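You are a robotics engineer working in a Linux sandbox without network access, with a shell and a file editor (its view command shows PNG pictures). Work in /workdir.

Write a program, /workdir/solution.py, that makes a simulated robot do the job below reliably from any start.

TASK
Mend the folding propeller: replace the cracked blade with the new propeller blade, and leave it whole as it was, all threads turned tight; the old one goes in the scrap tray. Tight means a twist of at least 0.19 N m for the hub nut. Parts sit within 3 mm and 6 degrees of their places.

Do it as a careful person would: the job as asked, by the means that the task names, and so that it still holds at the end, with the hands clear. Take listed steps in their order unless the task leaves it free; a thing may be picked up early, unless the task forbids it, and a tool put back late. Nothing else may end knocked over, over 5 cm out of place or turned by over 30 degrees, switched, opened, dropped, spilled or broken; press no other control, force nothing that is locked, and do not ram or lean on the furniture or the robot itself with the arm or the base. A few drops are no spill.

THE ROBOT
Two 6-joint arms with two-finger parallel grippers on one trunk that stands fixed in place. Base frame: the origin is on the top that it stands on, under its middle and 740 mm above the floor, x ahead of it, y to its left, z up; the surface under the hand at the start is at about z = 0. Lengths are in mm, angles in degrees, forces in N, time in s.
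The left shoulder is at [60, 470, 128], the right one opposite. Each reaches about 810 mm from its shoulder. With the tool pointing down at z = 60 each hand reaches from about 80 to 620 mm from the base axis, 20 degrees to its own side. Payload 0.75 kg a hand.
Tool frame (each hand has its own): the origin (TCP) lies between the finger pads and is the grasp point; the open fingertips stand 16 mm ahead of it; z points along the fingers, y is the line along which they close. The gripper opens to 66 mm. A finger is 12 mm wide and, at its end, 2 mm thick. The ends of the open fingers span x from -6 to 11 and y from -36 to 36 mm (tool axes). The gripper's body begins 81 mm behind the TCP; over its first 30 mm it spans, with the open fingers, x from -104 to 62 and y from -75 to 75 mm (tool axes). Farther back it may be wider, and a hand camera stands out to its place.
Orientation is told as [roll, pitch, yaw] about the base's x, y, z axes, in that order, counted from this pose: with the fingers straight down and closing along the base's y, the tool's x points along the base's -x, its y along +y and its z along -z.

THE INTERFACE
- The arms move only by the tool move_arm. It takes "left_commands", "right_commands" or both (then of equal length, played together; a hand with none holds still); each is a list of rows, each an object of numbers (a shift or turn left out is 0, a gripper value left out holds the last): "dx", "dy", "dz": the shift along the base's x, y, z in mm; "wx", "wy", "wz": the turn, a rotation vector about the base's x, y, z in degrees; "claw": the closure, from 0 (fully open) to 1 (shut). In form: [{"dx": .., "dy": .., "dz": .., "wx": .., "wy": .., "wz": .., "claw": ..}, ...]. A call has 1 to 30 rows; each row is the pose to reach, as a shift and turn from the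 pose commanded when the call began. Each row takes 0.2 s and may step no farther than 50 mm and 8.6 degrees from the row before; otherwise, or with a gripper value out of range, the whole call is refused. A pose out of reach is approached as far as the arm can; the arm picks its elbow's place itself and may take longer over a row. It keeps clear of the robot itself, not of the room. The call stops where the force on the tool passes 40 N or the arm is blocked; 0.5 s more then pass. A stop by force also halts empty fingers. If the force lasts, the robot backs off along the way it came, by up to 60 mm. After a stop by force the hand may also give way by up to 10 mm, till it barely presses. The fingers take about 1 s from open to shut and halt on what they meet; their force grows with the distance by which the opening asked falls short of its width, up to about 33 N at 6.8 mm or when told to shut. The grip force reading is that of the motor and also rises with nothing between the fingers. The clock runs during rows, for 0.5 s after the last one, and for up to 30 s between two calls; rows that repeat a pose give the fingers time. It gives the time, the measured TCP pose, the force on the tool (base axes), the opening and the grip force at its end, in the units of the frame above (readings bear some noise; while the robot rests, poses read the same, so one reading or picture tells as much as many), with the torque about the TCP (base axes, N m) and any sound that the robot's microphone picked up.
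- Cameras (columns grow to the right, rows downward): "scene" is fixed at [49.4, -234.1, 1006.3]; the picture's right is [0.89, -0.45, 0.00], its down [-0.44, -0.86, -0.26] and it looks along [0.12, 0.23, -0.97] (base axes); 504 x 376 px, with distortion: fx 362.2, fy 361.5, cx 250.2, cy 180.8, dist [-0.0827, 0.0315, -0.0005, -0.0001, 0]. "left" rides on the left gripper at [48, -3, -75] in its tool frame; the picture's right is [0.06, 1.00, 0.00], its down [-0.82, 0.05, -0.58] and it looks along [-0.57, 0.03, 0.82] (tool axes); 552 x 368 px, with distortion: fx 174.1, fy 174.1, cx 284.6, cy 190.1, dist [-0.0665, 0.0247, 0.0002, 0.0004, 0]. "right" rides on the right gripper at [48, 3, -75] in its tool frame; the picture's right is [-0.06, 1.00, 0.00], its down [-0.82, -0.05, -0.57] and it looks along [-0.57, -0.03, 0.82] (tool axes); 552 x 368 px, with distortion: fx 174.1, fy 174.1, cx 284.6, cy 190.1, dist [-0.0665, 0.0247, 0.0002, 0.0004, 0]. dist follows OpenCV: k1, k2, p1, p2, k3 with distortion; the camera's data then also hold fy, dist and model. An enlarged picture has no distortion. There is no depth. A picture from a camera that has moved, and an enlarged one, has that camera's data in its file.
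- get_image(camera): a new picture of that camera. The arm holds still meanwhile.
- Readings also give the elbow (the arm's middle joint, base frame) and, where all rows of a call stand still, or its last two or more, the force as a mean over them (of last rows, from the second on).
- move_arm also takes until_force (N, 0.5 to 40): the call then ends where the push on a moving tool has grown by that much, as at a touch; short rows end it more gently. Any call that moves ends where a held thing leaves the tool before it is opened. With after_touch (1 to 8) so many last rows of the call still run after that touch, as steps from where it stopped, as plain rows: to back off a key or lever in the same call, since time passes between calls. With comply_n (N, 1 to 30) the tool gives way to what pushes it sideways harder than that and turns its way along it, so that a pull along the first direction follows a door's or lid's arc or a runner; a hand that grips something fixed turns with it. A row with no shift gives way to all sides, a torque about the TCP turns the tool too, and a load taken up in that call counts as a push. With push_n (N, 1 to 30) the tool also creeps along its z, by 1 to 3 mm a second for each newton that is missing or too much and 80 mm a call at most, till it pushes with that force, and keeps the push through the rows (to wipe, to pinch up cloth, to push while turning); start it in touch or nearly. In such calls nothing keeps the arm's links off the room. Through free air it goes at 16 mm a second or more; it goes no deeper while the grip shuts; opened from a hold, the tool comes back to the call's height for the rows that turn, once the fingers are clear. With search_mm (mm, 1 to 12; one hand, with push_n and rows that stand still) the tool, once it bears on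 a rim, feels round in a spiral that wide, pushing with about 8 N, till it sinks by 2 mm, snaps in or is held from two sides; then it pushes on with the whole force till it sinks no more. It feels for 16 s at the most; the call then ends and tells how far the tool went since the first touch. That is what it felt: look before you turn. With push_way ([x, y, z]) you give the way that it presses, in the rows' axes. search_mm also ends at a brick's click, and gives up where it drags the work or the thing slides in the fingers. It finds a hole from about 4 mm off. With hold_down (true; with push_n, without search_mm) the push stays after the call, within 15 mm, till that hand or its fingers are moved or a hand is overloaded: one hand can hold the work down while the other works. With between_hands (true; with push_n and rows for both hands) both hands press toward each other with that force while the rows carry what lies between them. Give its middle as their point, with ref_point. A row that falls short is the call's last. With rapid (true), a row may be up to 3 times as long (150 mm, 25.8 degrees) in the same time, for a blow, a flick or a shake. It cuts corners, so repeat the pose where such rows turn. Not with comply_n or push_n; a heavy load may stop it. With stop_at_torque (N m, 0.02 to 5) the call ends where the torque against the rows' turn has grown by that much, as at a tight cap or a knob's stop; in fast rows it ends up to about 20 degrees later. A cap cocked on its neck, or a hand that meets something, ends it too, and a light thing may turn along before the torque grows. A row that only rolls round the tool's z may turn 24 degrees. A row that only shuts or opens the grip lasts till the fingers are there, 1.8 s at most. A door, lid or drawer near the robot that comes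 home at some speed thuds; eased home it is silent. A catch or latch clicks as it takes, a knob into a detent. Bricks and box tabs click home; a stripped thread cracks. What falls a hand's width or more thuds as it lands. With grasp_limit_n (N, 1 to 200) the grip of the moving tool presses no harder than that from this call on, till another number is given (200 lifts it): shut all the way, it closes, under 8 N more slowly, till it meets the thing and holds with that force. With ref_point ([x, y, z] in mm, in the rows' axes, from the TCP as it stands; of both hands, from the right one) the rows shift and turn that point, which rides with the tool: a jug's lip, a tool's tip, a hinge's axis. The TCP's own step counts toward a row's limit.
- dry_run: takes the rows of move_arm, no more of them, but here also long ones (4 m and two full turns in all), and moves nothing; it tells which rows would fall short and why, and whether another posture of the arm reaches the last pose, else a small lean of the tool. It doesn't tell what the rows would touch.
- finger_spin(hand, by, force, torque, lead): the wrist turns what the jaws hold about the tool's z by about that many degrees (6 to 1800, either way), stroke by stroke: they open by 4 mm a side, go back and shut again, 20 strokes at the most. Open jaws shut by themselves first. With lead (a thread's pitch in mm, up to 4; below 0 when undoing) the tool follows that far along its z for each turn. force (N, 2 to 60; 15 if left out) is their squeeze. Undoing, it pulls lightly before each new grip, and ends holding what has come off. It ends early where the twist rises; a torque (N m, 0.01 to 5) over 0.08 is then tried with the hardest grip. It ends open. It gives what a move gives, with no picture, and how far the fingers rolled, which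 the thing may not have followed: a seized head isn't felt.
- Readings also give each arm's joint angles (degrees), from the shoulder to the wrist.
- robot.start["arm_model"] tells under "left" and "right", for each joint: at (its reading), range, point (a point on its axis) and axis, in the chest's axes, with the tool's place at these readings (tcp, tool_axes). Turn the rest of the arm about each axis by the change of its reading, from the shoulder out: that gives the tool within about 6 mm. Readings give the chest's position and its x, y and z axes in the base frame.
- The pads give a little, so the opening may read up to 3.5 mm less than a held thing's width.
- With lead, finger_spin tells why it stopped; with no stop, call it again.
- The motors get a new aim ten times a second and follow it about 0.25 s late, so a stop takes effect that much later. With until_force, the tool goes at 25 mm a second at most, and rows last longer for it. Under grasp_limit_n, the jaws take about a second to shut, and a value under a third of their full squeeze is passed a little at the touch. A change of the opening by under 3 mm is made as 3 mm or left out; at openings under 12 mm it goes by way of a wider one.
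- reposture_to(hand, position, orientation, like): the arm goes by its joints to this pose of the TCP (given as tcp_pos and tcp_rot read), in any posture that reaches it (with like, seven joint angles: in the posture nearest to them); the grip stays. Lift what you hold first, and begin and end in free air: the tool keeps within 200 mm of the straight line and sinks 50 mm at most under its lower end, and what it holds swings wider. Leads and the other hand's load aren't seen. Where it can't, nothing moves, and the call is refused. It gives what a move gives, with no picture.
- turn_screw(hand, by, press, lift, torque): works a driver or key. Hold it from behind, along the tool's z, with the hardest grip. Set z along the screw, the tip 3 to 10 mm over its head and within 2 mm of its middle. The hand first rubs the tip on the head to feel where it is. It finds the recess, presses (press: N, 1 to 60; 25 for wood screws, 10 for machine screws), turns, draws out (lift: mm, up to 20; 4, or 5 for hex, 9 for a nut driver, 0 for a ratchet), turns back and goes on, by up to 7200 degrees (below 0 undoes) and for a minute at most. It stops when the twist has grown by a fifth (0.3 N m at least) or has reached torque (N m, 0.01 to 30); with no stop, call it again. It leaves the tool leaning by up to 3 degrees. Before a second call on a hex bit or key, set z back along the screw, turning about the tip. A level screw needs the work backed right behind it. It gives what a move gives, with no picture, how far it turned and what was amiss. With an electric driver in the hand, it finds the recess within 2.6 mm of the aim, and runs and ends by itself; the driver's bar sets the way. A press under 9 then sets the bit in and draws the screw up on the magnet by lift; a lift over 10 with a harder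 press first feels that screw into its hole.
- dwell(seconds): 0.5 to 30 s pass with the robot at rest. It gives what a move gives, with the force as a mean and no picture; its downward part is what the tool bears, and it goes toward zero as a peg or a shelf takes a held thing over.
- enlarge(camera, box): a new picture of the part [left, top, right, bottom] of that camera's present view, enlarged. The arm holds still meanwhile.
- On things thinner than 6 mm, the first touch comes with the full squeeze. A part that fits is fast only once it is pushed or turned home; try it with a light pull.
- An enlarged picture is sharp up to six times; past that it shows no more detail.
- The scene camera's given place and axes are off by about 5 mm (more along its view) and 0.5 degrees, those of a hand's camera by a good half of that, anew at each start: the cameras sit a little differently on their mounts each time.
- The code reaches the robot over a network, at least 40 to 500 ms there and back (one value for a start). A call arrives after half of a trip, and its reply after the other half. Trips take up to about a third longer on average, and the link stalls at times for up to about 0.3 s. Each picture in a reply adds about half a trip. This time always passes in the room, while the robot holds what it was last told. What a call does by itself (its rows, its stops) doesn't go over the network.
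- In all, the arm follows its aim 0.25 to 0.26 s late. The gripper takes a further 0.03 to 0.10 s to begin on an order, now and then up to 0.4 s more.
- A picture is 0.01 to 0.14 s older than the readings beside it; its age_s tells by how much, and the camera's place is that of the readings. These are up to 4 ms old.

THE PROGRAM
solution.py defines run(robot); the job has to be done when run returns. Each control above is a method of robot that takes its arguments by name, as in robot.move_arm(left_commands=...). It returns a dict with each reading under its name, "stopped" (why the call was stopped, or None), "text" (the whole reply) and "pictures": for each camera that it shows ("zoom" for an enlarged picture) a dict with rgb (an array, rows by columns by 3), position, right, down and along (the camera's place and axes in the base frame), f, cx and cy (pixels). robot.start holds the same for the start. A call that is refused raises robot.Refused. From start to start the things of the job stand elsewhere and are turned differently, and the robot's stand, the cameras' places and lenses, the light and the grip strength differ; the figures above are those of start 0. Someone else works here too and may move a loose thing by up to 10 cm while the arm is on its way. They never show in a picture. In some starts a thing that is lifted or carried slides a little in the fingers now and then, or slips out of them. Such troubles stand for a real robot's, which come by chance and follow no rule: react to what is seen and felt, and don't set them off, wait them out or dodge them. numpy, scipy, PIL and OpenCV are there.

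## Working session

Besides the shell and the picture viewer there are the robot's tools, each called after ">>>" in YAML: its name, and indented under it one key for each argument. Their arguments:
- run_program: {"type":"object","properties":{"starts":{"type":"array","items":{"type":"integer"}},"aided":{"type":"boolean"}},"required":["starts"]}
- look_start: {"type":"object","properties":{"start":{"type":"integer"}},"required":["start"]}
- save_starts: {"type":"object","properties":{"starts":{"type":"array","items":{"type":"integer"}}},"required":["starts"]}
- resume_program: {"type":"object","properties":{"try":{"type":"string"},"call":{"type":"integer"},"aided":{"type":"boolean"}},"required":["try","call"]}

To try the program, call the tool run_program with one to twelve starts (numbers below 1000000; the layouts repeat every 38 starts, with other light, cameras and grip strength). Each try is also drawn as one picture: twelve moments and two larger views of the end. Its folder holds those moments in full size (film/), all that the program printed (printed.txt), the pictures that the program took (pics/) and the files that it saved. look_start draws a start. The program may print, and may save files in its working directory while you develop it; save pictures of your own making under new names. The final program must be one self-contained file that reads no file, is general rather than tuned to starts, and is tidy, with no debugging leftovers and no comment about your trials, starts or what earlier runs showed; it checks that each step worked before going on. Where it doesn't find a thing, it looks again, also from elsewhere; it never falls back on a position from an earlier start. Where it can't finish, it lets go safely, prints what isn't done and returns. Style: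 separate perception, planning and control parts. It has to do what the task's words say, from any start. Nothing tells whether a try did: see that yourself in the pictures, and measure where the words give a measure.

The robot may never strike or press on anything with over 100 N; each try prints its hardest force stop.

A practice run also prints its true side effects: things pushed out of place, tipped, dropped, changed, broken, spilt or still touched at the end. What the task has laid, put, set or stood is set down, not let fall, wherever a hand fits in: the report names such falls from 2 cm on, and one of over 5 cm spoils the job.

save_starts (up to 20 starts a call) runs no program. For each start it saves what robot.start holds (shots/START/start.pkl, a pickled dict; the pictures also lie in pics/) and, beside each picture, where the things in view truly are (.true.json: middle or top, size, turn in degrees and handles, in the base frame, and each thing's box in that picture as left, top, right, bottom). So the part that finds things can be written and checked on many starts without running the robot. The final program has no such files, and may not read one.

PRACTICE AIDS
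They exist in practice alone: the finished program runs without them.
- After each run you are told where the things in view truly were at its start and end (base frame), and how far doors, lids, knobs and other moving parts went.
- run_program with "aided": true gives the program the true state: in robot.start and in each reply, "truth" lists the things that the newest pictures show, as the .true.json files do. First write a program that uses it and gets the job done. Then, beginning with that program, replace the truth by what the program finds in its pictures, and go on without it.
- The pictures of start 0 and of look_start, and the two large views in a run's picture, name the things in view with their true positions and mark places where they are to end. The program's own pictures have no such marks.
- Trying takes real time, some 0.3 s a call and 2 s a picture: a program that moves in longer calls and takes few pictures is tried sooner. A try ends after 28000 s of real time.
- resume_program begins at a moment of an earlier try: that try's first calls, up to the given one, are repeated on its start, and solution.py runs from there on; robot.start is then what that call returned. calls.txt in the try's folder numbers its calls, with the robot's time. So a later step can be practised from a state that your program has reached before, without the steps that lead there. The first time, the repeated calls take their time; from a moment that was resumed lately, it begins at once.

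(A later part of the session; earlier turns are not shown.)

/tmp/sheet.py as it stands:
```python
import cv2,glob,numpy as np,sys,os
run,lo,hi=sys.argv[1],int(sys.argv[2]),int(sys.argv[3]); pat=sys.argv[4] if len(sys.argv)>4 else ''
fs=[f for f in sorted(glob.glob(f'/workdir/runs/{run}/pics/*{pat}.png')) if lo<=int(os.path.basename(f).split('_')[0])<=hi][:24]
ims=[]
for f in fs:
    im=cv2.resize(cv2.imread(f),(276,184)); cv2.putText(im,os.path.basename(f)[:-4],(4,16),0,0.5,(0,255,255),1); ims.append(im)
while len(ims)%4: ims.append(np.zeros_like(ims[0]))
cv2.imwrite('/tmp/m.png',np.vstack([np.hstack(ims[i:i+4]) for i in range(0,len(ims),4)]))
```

View /tmp/m1.png

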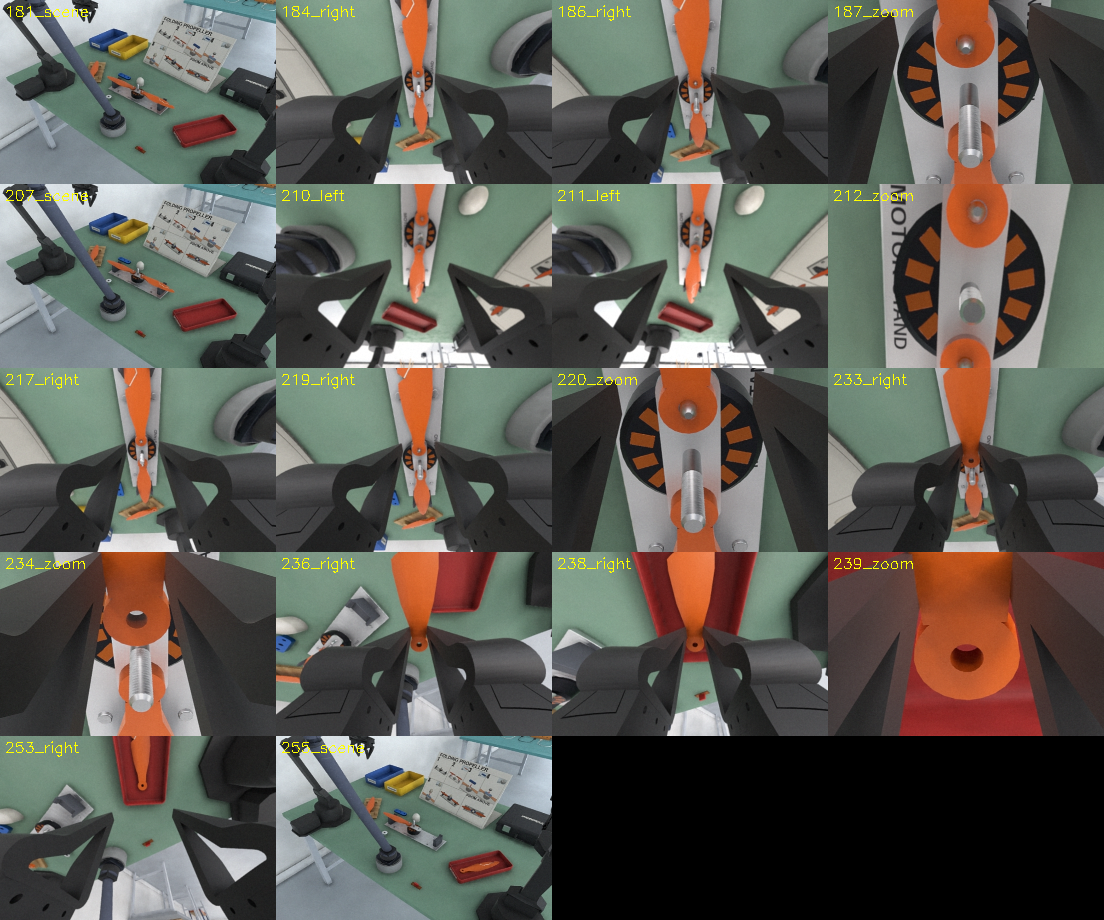

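View /tmp/m2.png

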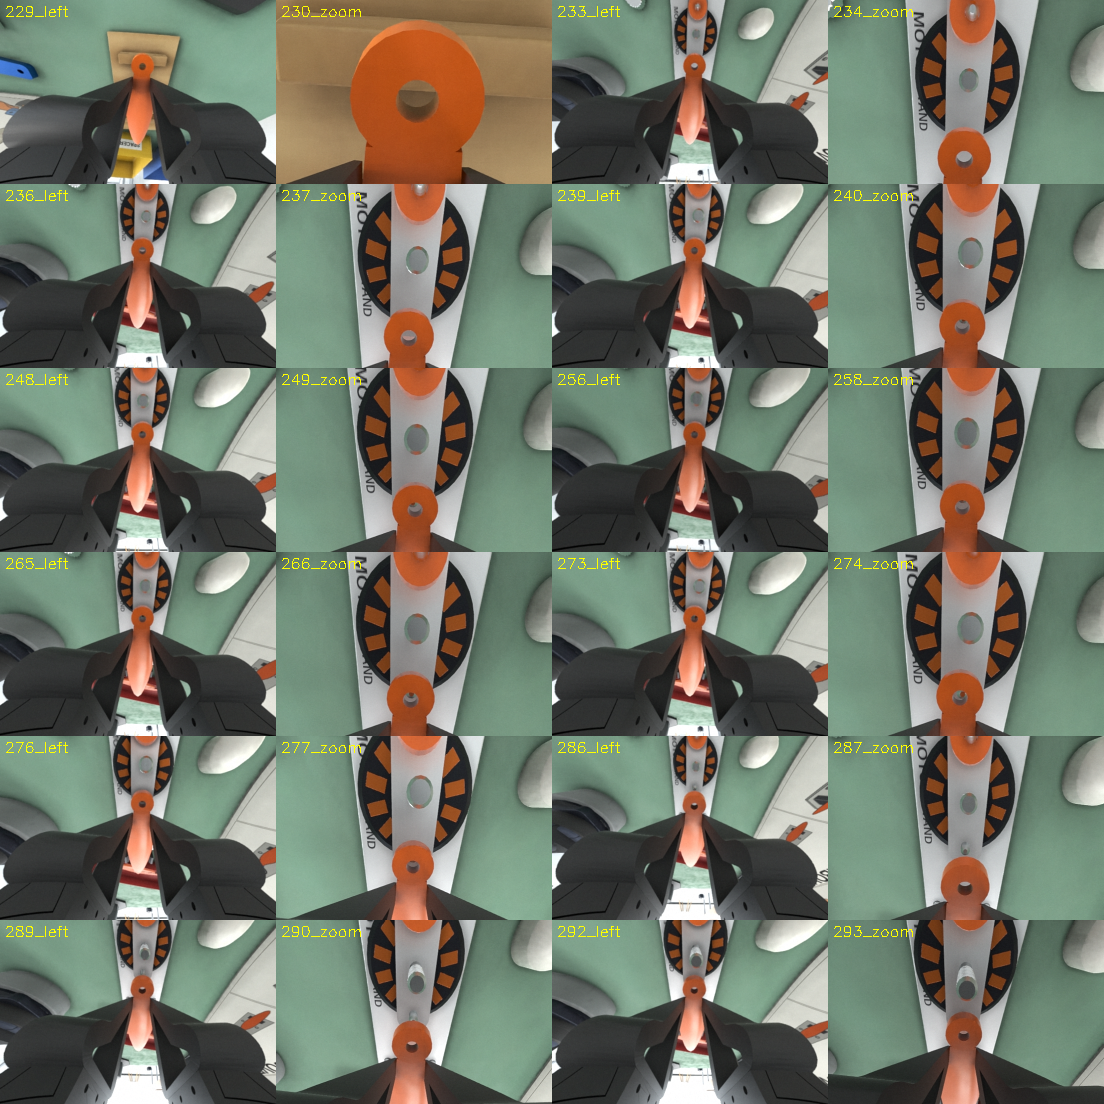

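>>> run_program:
  starts: [1012,1013,1014,1015,1016,1017,1018,1019,1020,1021,1022,1023]

```text
start 1012: the program ran to its end; ended at 754 s after 472 calls; force stops 0; side effects: none; picture: runs/059_start1012/film.png
truly, at the start (base frame, mm): propeller blade middle [227.0, 340.0, 28.0], turned 38.0 degrees; propeller blade middle [215.0, 153.0, 49.0], turned 90.0 degrees; clamp bar middle [215.0, 50.0, 57.0], turned -90.0 degrees; spinner middle [215.0, 50.0, 85.0], turned -90.0 degrees; cracked blade middle [215.0, -53.0, 49.0], turned -90.0 degrees; scrap tray top [202.0, -266.0, 4.0], turned -118.0 degrees; blade rest middle [225.0, 339.0, 12.0], turned -52.0 degrees; leaflet middle [554.0, 74.0, 133.0], turned -80.0 degrees; scrap tray middle [202.0, -266.0, 14.0], turned -118.0 degrees; parts bin middle [550.0, 390.0, 30.0], turned -90.0 degrees; field case middle [570.0, -380.0, 38.0], turned -90.0 degrees; parts bin middle [550.0, 560.0, 30.0], turned -90.0 degrees; copper link middle [-20.0, -150.0, 8.0], turned -90.0 degrees
truly, at the end (base frame, mm): propeller blade middle [215.0, -53.0, 49.0], turned -90.0 degrees; propeller blade middle [215.0, 153.0, 49.0], turned 90.0 degrees; clamp bar middle [215.0, 49.0, 57.0], turned -91.0 degrees; spinner middle [215.0, 50.0, 85.0], turned -90.0 degrees; cracked blade middle [201.0, -266.0, 8.0], turned -29.0 degrees; scrap tray top [202.0, -266.0, 4.0], turned -118.0 degrees; blade rest middle [225.0, 339.0, 12.0], turned -52.0 degrees; parts bin middle [550.0, 390.0, 30.0], turned -90.0 degrees; field case middle [570.0, -380.0, 38.0], turned -90.0 degrees; parts bin middle [550.0, 560.0, 30.0], turned -90.0 degrees; scrap tray middle [202.0, -266.0, 14.0], turned -118.0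 degrees
The propeller is mended.

start 1013: the program ran to its end; ended at 791 s after 549 calls; force stops 0; side effects: none; picture: runs/059_start1013/film.png
truly, at the start (base frame, mm): propeller blade middle [163.0, 308.0, 28.0], turned 24.0 degrees; propeller blade middle [215.0, 103.0, 49.0], turned 90.0 degrees; clamp bar middle [215.0, 0.0, 57.0], turned -90.0 degrees; spinner middle [215.0, 0.0, 85.0], turned -90.0 degrees; cracked blade middle [215.0, -103.0, 49.0], turned -90.0 degrees; scrap tray top [202.0, -215.0, 4.0], turned -97.0 degrees; leaflet middle [558.0, 12.0, 133.0], turned -100.0 degrees; scrap tray middle [202.0, -215.0, 14.0], turned -97.0 degrees; blade rest middle [161.0, 308.0, 12.0], turned -66.0 degrees; parts bin middle [550.0, 340.0, 30.0], turned -90.0 degrees; copper link middle [-20.0, -200.0, 8.0], turned -90.0 degrees
truly, at the end (base frame, mm): propeller blade middle [215.0, -103.0, 49.0], turned -90.0 degrees; propeller blade middle [215.0, 103.0, 49.0], turned 90.0 degrees; clamp bar middle [216.0, 0.0, 57.0], turned -90.0 degrees; spinner middle [215.0, 0.0, 85.0], turned -90.0 degrees; cracked blade middle [205.0, -209.0, 8.0], turned -8.0 degrees; scrap tray top [202.0, -215.0, 4.0], turned -97.0 degrees; field case middle [570.0, -430.0, 38.0], turned -90.0 degrees; parts bin middle [550.0, 510.0, 30.0], turned -90.0 degrees; blade rest middle [161.0, 308.0, 12.0], turned -66.0 degrees; parts bin middle [550.0, 340.0, 30.0], turned -90.0 degrees; scrap tray middle [202.0, -215.0, 14.0], turned -97.0 degrees
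The propeller is mended.

start 1014: the program ran to its end; ended at 667 s after 454 calls; force stops 0; side effects: none; picture: runs/059_start1014/film.png
truly, at the start (base frame, mm): propeller blade middle [247.0, 288.0, 28.0], turned 3.0 degrees; propeller blade middle [215.0, 153.0, 49.0], turned 90.0 degrees; clamp bar middle [215.0, 50.0, 57.0], turned -90.0 degrees; spinner middle [215.0, 50.0, 85.0], turned -90.0 degrees; cracked blade middle [215.0, -53.0, 49.0], turned -90.0 degrees; scrap tray top [305.0, -289.0, 4.0], turned -84.0 degrees; leaflet middle [514.0, 40.0, 133.0], turned -83.0 degrees; blade rest middle [245.0, 288.0, 12.0], turned -87.0 degrees; scrap tray middle [305.0, -289.0, 14.0], turned -84.0 degrees; parts bin middle [550.0, 390.0, 30.0], turned -90.0 degrees; field case middle [570.0, -380.0, 38.0], turned -90.0 degrees; copper link middle [-20.0, -150.0, 8.0], turned -90.0 degrees
truly, at the end (base frame, mm): propeller blade middle [215.0, -53.0, 49.0], turned -90.0 degrees; propeller blade middle [215.0, 153.0, 49.0], turned 90.0 degrees; clamp bar middle [215.0, 50.0, 57.0], turned -90.0 degrees; spinner middle [215.0, 50.0, 85.0], turned -90.0 degrees; cracked blade middle [306.0, -286.0, 8.0], turned -174.0 degrees; scrap tray top [305.0, -289.0, 4.0], turned -84.0 degrees; scrap tray middle [305.0, -289.0, 14.0], turned -84.0 degrees; blade rest middle [245.0, 288.0, 12.0], turned -87.0 degrees; parts bin middle [550.0, 390.0, 30.0], turned -90.0 degrees; parts bin middle [550.0, 560.0, 30.0], turned -90.0 degrees; field case middle [570.0, -380.0, 38.0], turned -90.0 degrees
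The propeller is mended.

start 1015: the program ran to its end; ended at 584 s after 439 calls; force stops 0; side effects: none; picture: runs/059_start1015/film.png
truly, at the start (base frame, mm): propeller blade middle [277.0, 382.0, 28.0], turned 5.0 degrees; propeller blade middle [215.0, 153.0, 49.0], turned 90.0 degrees; clamp bar middle [215.0, 50.0, 57.0], turned -90.0 degrees; spinner middle [215.0, 50.0, 85.0], turned -90.0 degrees; cracked blade middle [215.0, -53.0, 49.0], turned -90.0 degrees; scrap tray top [305.0, -270.0, 4.0], turned -82.0 degrees; leaflet middle [431.0, 50.0, 133.0], turned -102.0 degrees; scrap tray middle [305.0, -270.0, 14.0], turned -82.0 degrees; blade rest middle [275.0, 382.0, 12.0], turned -85.0 degrees; field case middle [570.0, -380.0, 38.0], turned -90.0 degrees; parts bin middle [550.0, 390.0, 30.0], turned -90.0 degrees; copper link middle [-20.0, -150.0, 8.0], turned -90.0 degrees
truly, at the end (base frame, mm): propeller blade middle [215.0, -53.0, 49.0], turned -90.0 degrees; propeller blade middle [215.0, 153.0, 49.0], turned 90.0 degrees; clamp bar middle [216.0, 50.0, 57.0], turned -90.0 degrees; spinner middle [215.0, 50.0, 85.0], turned -90.0 degrees; cracked blade middle [310.0, -264.0, 8.0], turned 8.0 degrees; scrap tray top [305.0, -270.0, 4.0], turned -82.0 degrees; blade rest middle [275.0, 382.0, 12.0], turned -85.0 degrees; scrap tray middle [305.0, -270.0, 14.0], turned -82.0 degrees; field case middle [570.0, -380.0, 38.0], turned -90.0 degrees; parts bin middle [550.0, 390.0, 30.0], turned -90.0 degrees; parts bin middle [550.0, 560.0, 30.0], turned -90.0 degrees
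The propeller is mended.

start 1016: the program ran to its end; ended at 568 s after 456 calls; force stops 0; side effects: none; picture: runs/059_start1016/film.png
truly, at the start (base frame, mm): propeller blade middle [263.0, 398.0, 28.0], turned -18.0 degrees; propeller blade middle [215.0, 203.0, 49.0], turned 90.0 degrees; clamp bar middle [215.0, 100.0, 57.0], turned -90.0 degrees; spinner middle [215.0, 100.0, 85.0], turned -90.0 degrees; cracked blade middle [215.0, -3.0, 49.0], turned -90.0 degrees; scrap tray top [195.0, -254.0, 4.0], turned -64.0 degrees; field case middle [570.0, -330.0, 38.0], turned -90.0 degrees; blade rest middle [261.0, 399.0, 12.0], turned -108.0 degrees; parts bin middle [550.0, 440.0, 30.0], turned -90.0 degrees; scrap tray middle [195.0, -254.0, 14.0], turned -64.0 degrees; parts bin middle [550.0, 610.0, 30.0], turned -90.0 degrees; leaflet middle [403.0, 84.0, 133.0], turned -85.0 degrees
truly, at the end (base frame, mm): propeller blade middle [215.0, -3.0, 49.0], turned -90.0 degrees; propeller blade middle [215.0, 203.0, 49.0], turned 90.0 degrees; clamp bar middle [216.0, 100.0, 57.0], turned -90.0 degrees; spinner middle [215.0, 100.0, 85.0], turned -90.0 degrees; cracked blade middle [192.0, -249.0, 8.0], turned -154.0 degrees; scrap tray top [195.0, -254.0, 4.0], turned -64.0 degrees; blade rest middle [261.0, 399.0, 12.0], turned -108.0 degrees; parts bin middle [550.0, 440.0, 30.0], turned -90.0 degrees; field case middle [570.0, -330.0, 38.0], turned -90.0 degrees; parts bin middle [550.0, 610.0, 30.0], turned -90.0 degrees; scrap tray middle [195.0, -254.0, 14.0], turned -64.0 degrees; leaflet middle [403.0, 84.0, 133.0], turned -85.0 degrees
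The propeller is mended.

start 1017: the program ran to its end; ended at 642 s after 472 calls; force stops 0; side effects: none; picture: runs/059_start1017/film.png
truly, at the start (base frame, mm): propeller blade middle [146.0, 313.0, 28.0], turned 16.0 degrees; propeller blade middle [165.0, 153.0, 49.0], turned 90.0 degrees; clamp bar middle [165.0, 50.0, 57.0], turned -90.0 degrees; spinner middle [165.0, 50.0, 85.0], turned -90.0 degrees; cracked blade middle [165.0, -53.0, 49.0], turned -90.0 degrees; scrap tray top [245.0, -279.0, 4.0], turned -115.0 degrees; leaflet middle [514.0, 61.0, 133.0], turned -79.0 degrees; blade rest middle [145.0, 313.0, 12.0], turned -74.0 degrees; parts bin middle [500.0, 390.0, 30.0], turned -90.0 degrees; scrap tray middle [245.0, -279.0, 14.0], turned -115.0 degrees; field case middle [520.0, -380.0, 38.0], turned -90.0 degrees; parts bin middle [500.0, 560.0, 30.0], turned -90.0 degrees
truly, at the end (base frame, mm): propeller blade middle [165.0, -52.0, 49.0], turned -90.0 degrees; propeller blade middle [165.0, 153.0, 49.0], turned 90.0 degrees; clamp bar middle [165.0, 50.0, 57.0], turned -90.0 degrees; spinner middle [165.0, 50.0, 85.0], turned -104.0 degrees; cracked blade middle [248.0, -275.0, 8.0], turned -25.0 degrees; scrap tray top [245.0, -279.0, 4.0], turned -115.0 degrees; field case middle [520.0, -380.0, 38.0], turned -90.0 degrees; parts bin middle [500.0, 390.0, 30.0], turned -90.0 degrees; parts bin middle [500.0, 560.0, 30.0], turned -90.0 degrees; scrap tray middle [245.0, -279.0, 14.0], turned -115.0 degrees; blade rest middle [145.0, 313.0, 12.0], turned -74.0 degrees
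The propeller is mended.

start 1018: the program ran to its end; ended at 576 s after 443 calls; force stops 0; side effects: none; picture: runs/059_start1018/film.png
truly, at the start (base frame, mm): propeller blade middle [135.0, 251.0, 28.0], turned -5.0 degrees; propeller blade middle [165.0, 103.0, 49.0], turned 90.0 degrees; clamp bar middle [165.0, 0.0, 57.0], turned -90.0 degrees; spinner middle [165.0, 0.0, 85.0], turned -90.0 degrees; cracked blade middle [165.0, -103.0, 49.0], turned -90.0 degrees; scrap tray top [185.0, -233.0, 4.0], turned -71.0 degrees; leaflet middle [460.0, -9.0, 133.0], turned -91.0 degrees; scrap tray middle [185.0, -233.0, 14.0], turned -71.0 degrees; blade rest middle [133.0, 251.0, 12.0], turned -95.0 degrees; parts bin middle [500.0, 340.0, 30.0], turned -90.0 degrees; field case middle [520.0, -430.0, 38.0], turned -90.0 degrees
truly, at the end (base frame, mm): propeller blade middle [165.0, -103.0, 49.0], turned -90.0 degrees; propeller blade middle [165.0, 103.0, 49.0], turned 90.0 degrees; clamp bar middle [165.0, 0.0, 57.0], turned -91.0 degrees; spinner middle [165.0, 0.0, 85.0], turned -90.0 degrees; cracked blade middle [183.0, -230.0, 8.0], turned -161.0 degrees; scrap tray top [185.0, -233.0, 4.0], turned -71.0 degrees; field case middle [520.0, -430.0, 38.0], turned -90.0 degrees; parts bin middle [500.0, 510.0, 30.0], turned -90.0 degrees; parts bin middle [500.0, 340.0, 30.0], turned -90.0 degrees; scrap tray middle [185.0, -233.0, 14.0], turned -71.0 degrees; blade rest middle [133.0, 251.0, 12.0], turned -95.0 degrees
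The propeller is mended.

start 1019: the program ran to its end; ended at 621 s after 452 calls; force stops 0; side effects: none; picture: runs/059_start1019/film.png
truly, at the start (base frame, mm): propeller blade middle [300.0, 375.0, 28.0], turned -26.0 degrees; propeller blade middle [215.0, 153.0, 49.0], turned 90.0 degrees; clamp bar middle [215.0, 50.0, 57.0], turned -90.0 degrees; spinner middle [215.0, 50.0, 85.0], turned -90.0 degrees; cracked blade middle [215.0, -53.0, 49.0], turned -90.0 degrees; scrap tray top [249.0, -296.0, 4.0], turned -98.0 degrees; leaflet middle [427.0, 45.0, 133.0], turned -86.0 degrees; blade rest middle [298.0, 375.0, 12.0], turned -116.0 degrees; scrap tray middle [249.0, -296.0, 14.0], turned -98.0 degrees; copper link middle [-20.0, -150.0, 8.0], turned -90.0 degrees; parts bin middle [550.0, 390.0, 30.0], turned -90.0 degrees
truly, at the end (base frame, mm): propeller blade middle [215.0, -53.0, 49.0], turned -90.0 degrees; propeller blade middle [215.0, 153.0, 49.0], turned 90.0 degrees; clamp bar middle [215.0, 50.0, 57.0], turned -90.0 degrees; spinner middle [215.0, 50.0, 85.0], turned -90.0 degrees; cracked blade middle [251.0, -293.0, 8.0], turned -9.0 degrees; scrap tray top [249.0, -296.0, 4.0], turned -98.0 degrees; blade rest middle [298.0, 375.0, 12.0], turned -116.0 degrees; scrap tray middle [249.0, -296.0, 14.0], turned -98.0 degrees; field case middle [570.0, -380.0, 38.0], turned -90.0 degrees; parts bin middle [550.0, 390.0, 30.0], turned -90.0 degrees; parts bin middle [550.0, 560.0, 30.0], turned -90.0 degrees
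The propeller is mended.

start 1020: the program ran to its end; ended at 850 s after 507 calls; force stops 0; side effects: none; picture: runs/059_start1020/film.png
truly, at the start (base frame, mm): propeller blade middle [277.0, 405.0, 28.0], turned 14.0 degrees; propeller blade middle [215.0, 203.0, 49.0], turned 90.0 degrees; clamp bar middle [215.0, 100.0, 57.0], turned -90.0 degrees; spinner middle [215.0, 100.0, 85.0], turned -90.0 degrees; cracked blade middle [215.0, -3.0, 49.0], turned -90.0 degrees; scrap tray top [196.0, -214.0, 4.0], turned -118.0 degrees; blade rest middle [275.0, 405.0, 12.0], turned -76.0 degrees; field case middle [570.0, -330.0, 38.0], turned -90.0 degrees; parts bin middle [550.0, 440.0, 30.0], turned -90.0 degrees; parts bin middle [550.0, 610.0, 30.0], turned -90.0 degrees; scrap tray middle [196.0, -214.0, 14.0], turned -118.0 degrees; leaflet middle [525.0, 127.0, 133.0], turned -92.0 degrees
truly, at the end (base frame, mm): propeller blade middle [215.0, -3.0, 49.0], turned -90.0 degrees; propeller blade middle [215.0, 203.0, 49.0], turned 90.0 degrees; clamp bar middle [215.0, 100.0, 57.0], turned -91.0 degrees; spinner middle [215.0, 100.0, 85.0], turned -90.0 degrees; cracked blade middle [198.0, -209.0, 8.0], turned -29.0 degrees; scrap tray top [196.0, -214.0, 4.0], turned -118.0 degrees; blade rest middle [275.0, 405.0, 12.0], turned -76.0 degrees; parts bin middle [550.0, 440.0, 30.0], turned -90.0 degrees; parts bin middle [550.0, 610.0, 30.0], turned -90.0 degrees; field case middle [570.0, -330.0, 38.0], turned -90.0 degrees; scrap tray middle [196.0, -214.0, 14.0], turned -118.0 degrees; leaflet middle [525.0, 127.0, 133.0], turned -92.0 degrees
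The propeller is mended.

start 1021: the program ran to its end; ended at 701 s after 464 calls; force stops 0; side effects: none; picture: runs/059_start1021/film.png
truly, at the start (base frame, mm): propeller blade middle [197.0, 270.0, 28.0], turned 34.0 degrees; propeller blade middle [215.0, 53.0, 49.0], turned 90.0 degrees; clamp bar middle [215.0, -50.0, 57.0], turned -90.0 degrees; spinner middle [215.0, -50.0, 85.0], turned -90.0 degrees; cracked blade middle [215.0, -153.0, 49.0], turned -90.0 degrees; scrap tray top [272.0, -392.0, 4.0], turned -120.0 degrees; leaflet middle [460.0, -38.0, 133.0], turned -88.0 degrees; scrap tray middle [272.0, -392.0, 14.0], turned -120.0 degrees; blade rest middle [195.0, 270.0, 12.0], turned -56.0 degrees; field case middle [570.0, -480.0, 38.0], turned -90.0 degrees; copper link middle [-20.0, -250.0, 8.0], turned -90.0 degrees; parts bin middle [550.0, 290.0, 30.0], turned -90.0 degrees
truly, at the end (base frame, mm): propeller blade middle [215.0, -153.0, 49.0], turned -90.0 degrees; propeller blade middle [215.0, 53.0, 49.0], turned 90.0 degrees; clamp bar middle [216.0, -50.0, 57.0], turned -90.0 degrees; hub nut middle [215.0, -50.0, 69.0], turned -110.0 degrees; spinner middle [215.0, -50.0, 85.0], turned -90.0 degrees; cracked blade middle [272.0, -389.0, 8.0], turned 150.0 degrees; scrap tray top [272.0, -392.0, 4.0], turned -120.0 degrees; scrap tray middle [272.0, -392.0, 14.0], turned -120.0 degrees; field case middle [570.0, -480.0, 38.0], turned -90.0 degrees; parts bin middle [550.0, 460.0, 30.0], turned -90.0 degrees; blade rest middle [195.0, 270.0, 12.0], turned -56.0 degrees; parts bin middle [550.0, 290.0, 30.0], turned -90.0 degrees
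The propeller is mended.

start 1022: the program ran to its end; ended at 788 s after 622 calls; force stops 0; side effects: none; picture: runs/059_start1022/film.png
truly, at the start (base frame, mm): propeller blade middle [241.0, 245.0, 28.0], turned -23.0 degrees; propeller blade middle [215.0, 53.0, 49.0], turned 90.0 degrees; clamp bar middle [215.0, -50.0, 57.0], turned -90.0 degrees; spinner middle [215.0, -50.0, 85.0], turned -90.0 degrees; cracked blade middle [215.0, -153.0, 49.0], turned -90.0 degrees; scrap tray top [297.0, -372.0, 4.0], turned -82.0 degrees; leaflet middle [545.0, -57.0, 133.0], turned -80.0 degrees; scrap tray middle [297.0, -372.0, 14.0], turned -82.0 degrees; blade rest middle [239.0, 245.0, 12.0], turned -113.0 degrees; parts bin middle [550.0, 290.0, 30.0], turned -90.0 degrees; field case middle [570.0, -480.0, 38.0], turned -90.0 degrees; copper link middle [-20.0, -250.0, 8.0], turned -90.0 degrees
truly, at the end (base frame, mm): propeller blade middle [215.0, -153.0, 49.0], turned -90.0 degrees; propeller blade middle [215.0, 53.0, 49.0], turned 90.0 degrees; clamp bar middle [215.0, -51.0, 57.0], turned -91.0 degrees; hub nut middle [215.0, -50.0, 69.0], turned -39.0 degrees; spinner middle [215.0, -50.0, 85.0], turned -90.0 degrees; cracked blade middle [298.0, -369.0, 8.0], turned -172.0 degrees; scrap tray top [297.0, -372.0, 4.0], turned -82.0 degrees; scrap tray middle [297.0, -372.0, 14.0], turned -82.0 degrees; field case middle [570.0, -480.0, 38.0], turned -90.0 degrees; parts bin middle [550.0, 460.0, 30.0], turned -90.0 degrees; blade rest middle [239.0, 245.0, 12.0], turned -113.0 degrees; parts bin middle [550.0, 290.0, 30.0], turned -90.0 degrees
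Could not fit the new blade: the new blade does not go down to its seat.
Could not fit the new blade: the new blade is not seen in the fingers.
The propeller is mended.

start 1023: the program ran to its end; ended at 589 s after 433 calls; force stops 0; side effects: none; picture: runs/059_start1023/film.png
truly, at the start (base frame, mm): propeller blade middle [277.0, 416.0, 28.0], turned 8.0 degrees; propeller blade middle [215.0, 203.0, 49.0], turned 90.0 degrees; clamp bar middle [215.0, 100.0, 57.0], turned -90.0 degrees; spinner middle [215.0, 100.0, 85.0], turned -90.0 degrees; cracked blade middle [215.0, -3.0, 49.0], turned -90.0 degrees; scrap tray top [313.0, -246.0, 4.0], turned -110.0 degrees; blade rest middle [275.0, 416.0, 12.0], turned -82.0 degrees; leaflet middle [560.0, 94.0, 133.0], turned -102.0 degrees; scrap tray middle [313.0, -246.0, 14.0], turned -110.0 degrees; parts bin middle [550.0, 440.0, 30.0], turned -90.0 degrees; copper link middle [-20.0, -100.0, 8.0], turned -90.0 degrees; parts bin middle [550.0, 610.0, 30.0], turned -90.0 degrees
truly, at the end (base frame, mm): propeller blade middle [215.0, -3.0, 49.0], turned -90.0 degrees; propeller blade middle [215.0, 203.0, 49.0], turned 90.0 degrees; clamp bar middle [215.0, 100.0, 57.0], turned -91.0 degrees; spinner middle [215.0, 100.0, 85.0], turned -90.0 degrees; cracked blade middle [316.0, -243.0, 8.0], turned -21.0 degrees; scrap tray top [313.0, -246.0, 4.0], turned -110.0 degrees; blade rest middle [275.0, 416.0, 12.0], turned -82.0 degrees; parts bin middle [550.0, 440.0, 30.0], turned -90.0 degrees; scrap tray middle [313.0, -246.0, 14.0], turned -110.0 degrees; parts bin middle [550.0, 610.0, 30.0], turned -90.0 degrees; field case middle [570.0, -330.0, 38.0], turned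 -90.0 degrees
The propeller is mended.
```

```bash
cd /workdir; ls runs/059_start1022/pics | grep -E "scene.png|right.png" | tr '\n' ' '; grep -l "does not go down" runs/0[3-5]*/printed.txt; python3 /tmp/sheet.py 059_start1022 225 400 zoom
```

```text
000_right.png 000_scene.png 010_right.png 011_scene.png 012_scene.png 024_right.png 028_right.png 033_right.png 036_right.png 045_right.png 049_right.png 068_right.png 071_right.png 076_right.png 081_right.png 086_right.png 091_right.png 096_right.png 101_right.png 106_right.png 111_right.png 116_right.png 121_right.png 125_right.png 140_right.png 143_right.png 154_right.png 157_right.png 174_scene.png 177_right.png 179_right.png 187_right.png 190_right.png 192_right.png 209_right.png 211_scene.png 402_right.png 403_right.png 407_right.png 411_right.png 418_right.png 421_right.png 424_right.png 432_right.png 435_right.png 442_right.png 446_right.png 449_right.png 460_right.png 463_right.png 467_right.png 474_right.png 482_right.png 489_right.png 497_right.png 500_right.png 511_right.png 519_right.png 522_right.png 525_right.png 531_right.png 535_right.png 538_right.png 543_right.png 547_right.png 551_right.png 555_right.png 560_right.png 564_right.png 568_right.png 572_right.png 590_right.png 608_right.png 620_right.png 624_right.png 627_right.png 638_right.png 641_right.png 644_right.png 647_right.png 657_right.png 660_right.png 667_right.png runs/030_start35/printed.txt
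runs/032_start45/printed.txt
runs/046_start137/printed.txt
runs/058_start1006/printed.txt
runs/059_start1022/printed.txt
```

View /tmp/m.png

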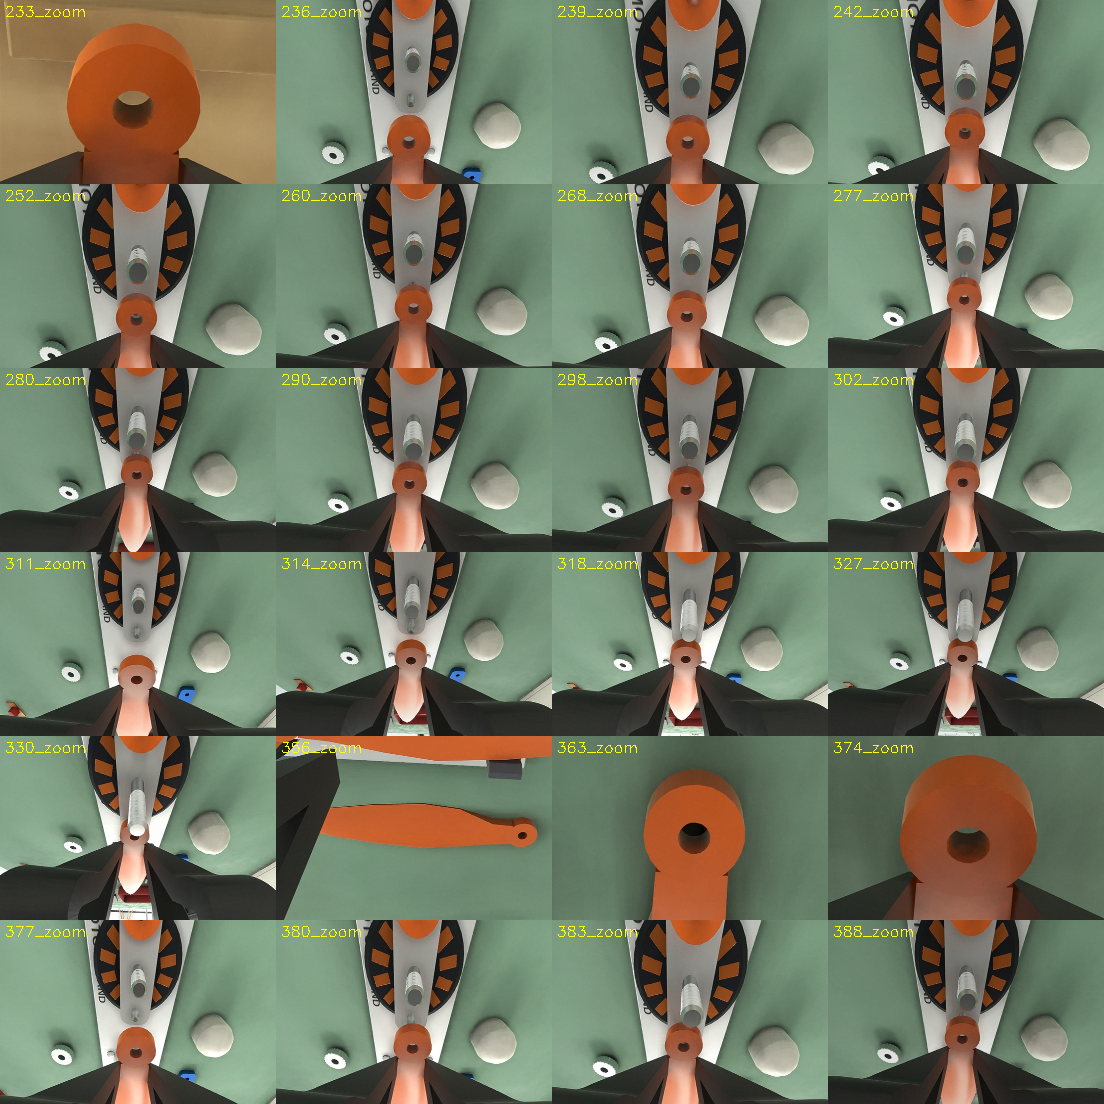

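```bash
cd /workdir && md5sum solution.py old/final_a.py && wc -l solution.py && ls | head -50
```

```text
96f75c09cb32cdaa35231fe80985bb24  solution.py
96f75c09cb32cdaa35231fe80985bb24  old/final_a.py
2084 solution.py
__pycache__
b.sh
dev
f.sh
mont.py
old
pics
runs
shots
show.sh
solution.py
start0
summ.py
```

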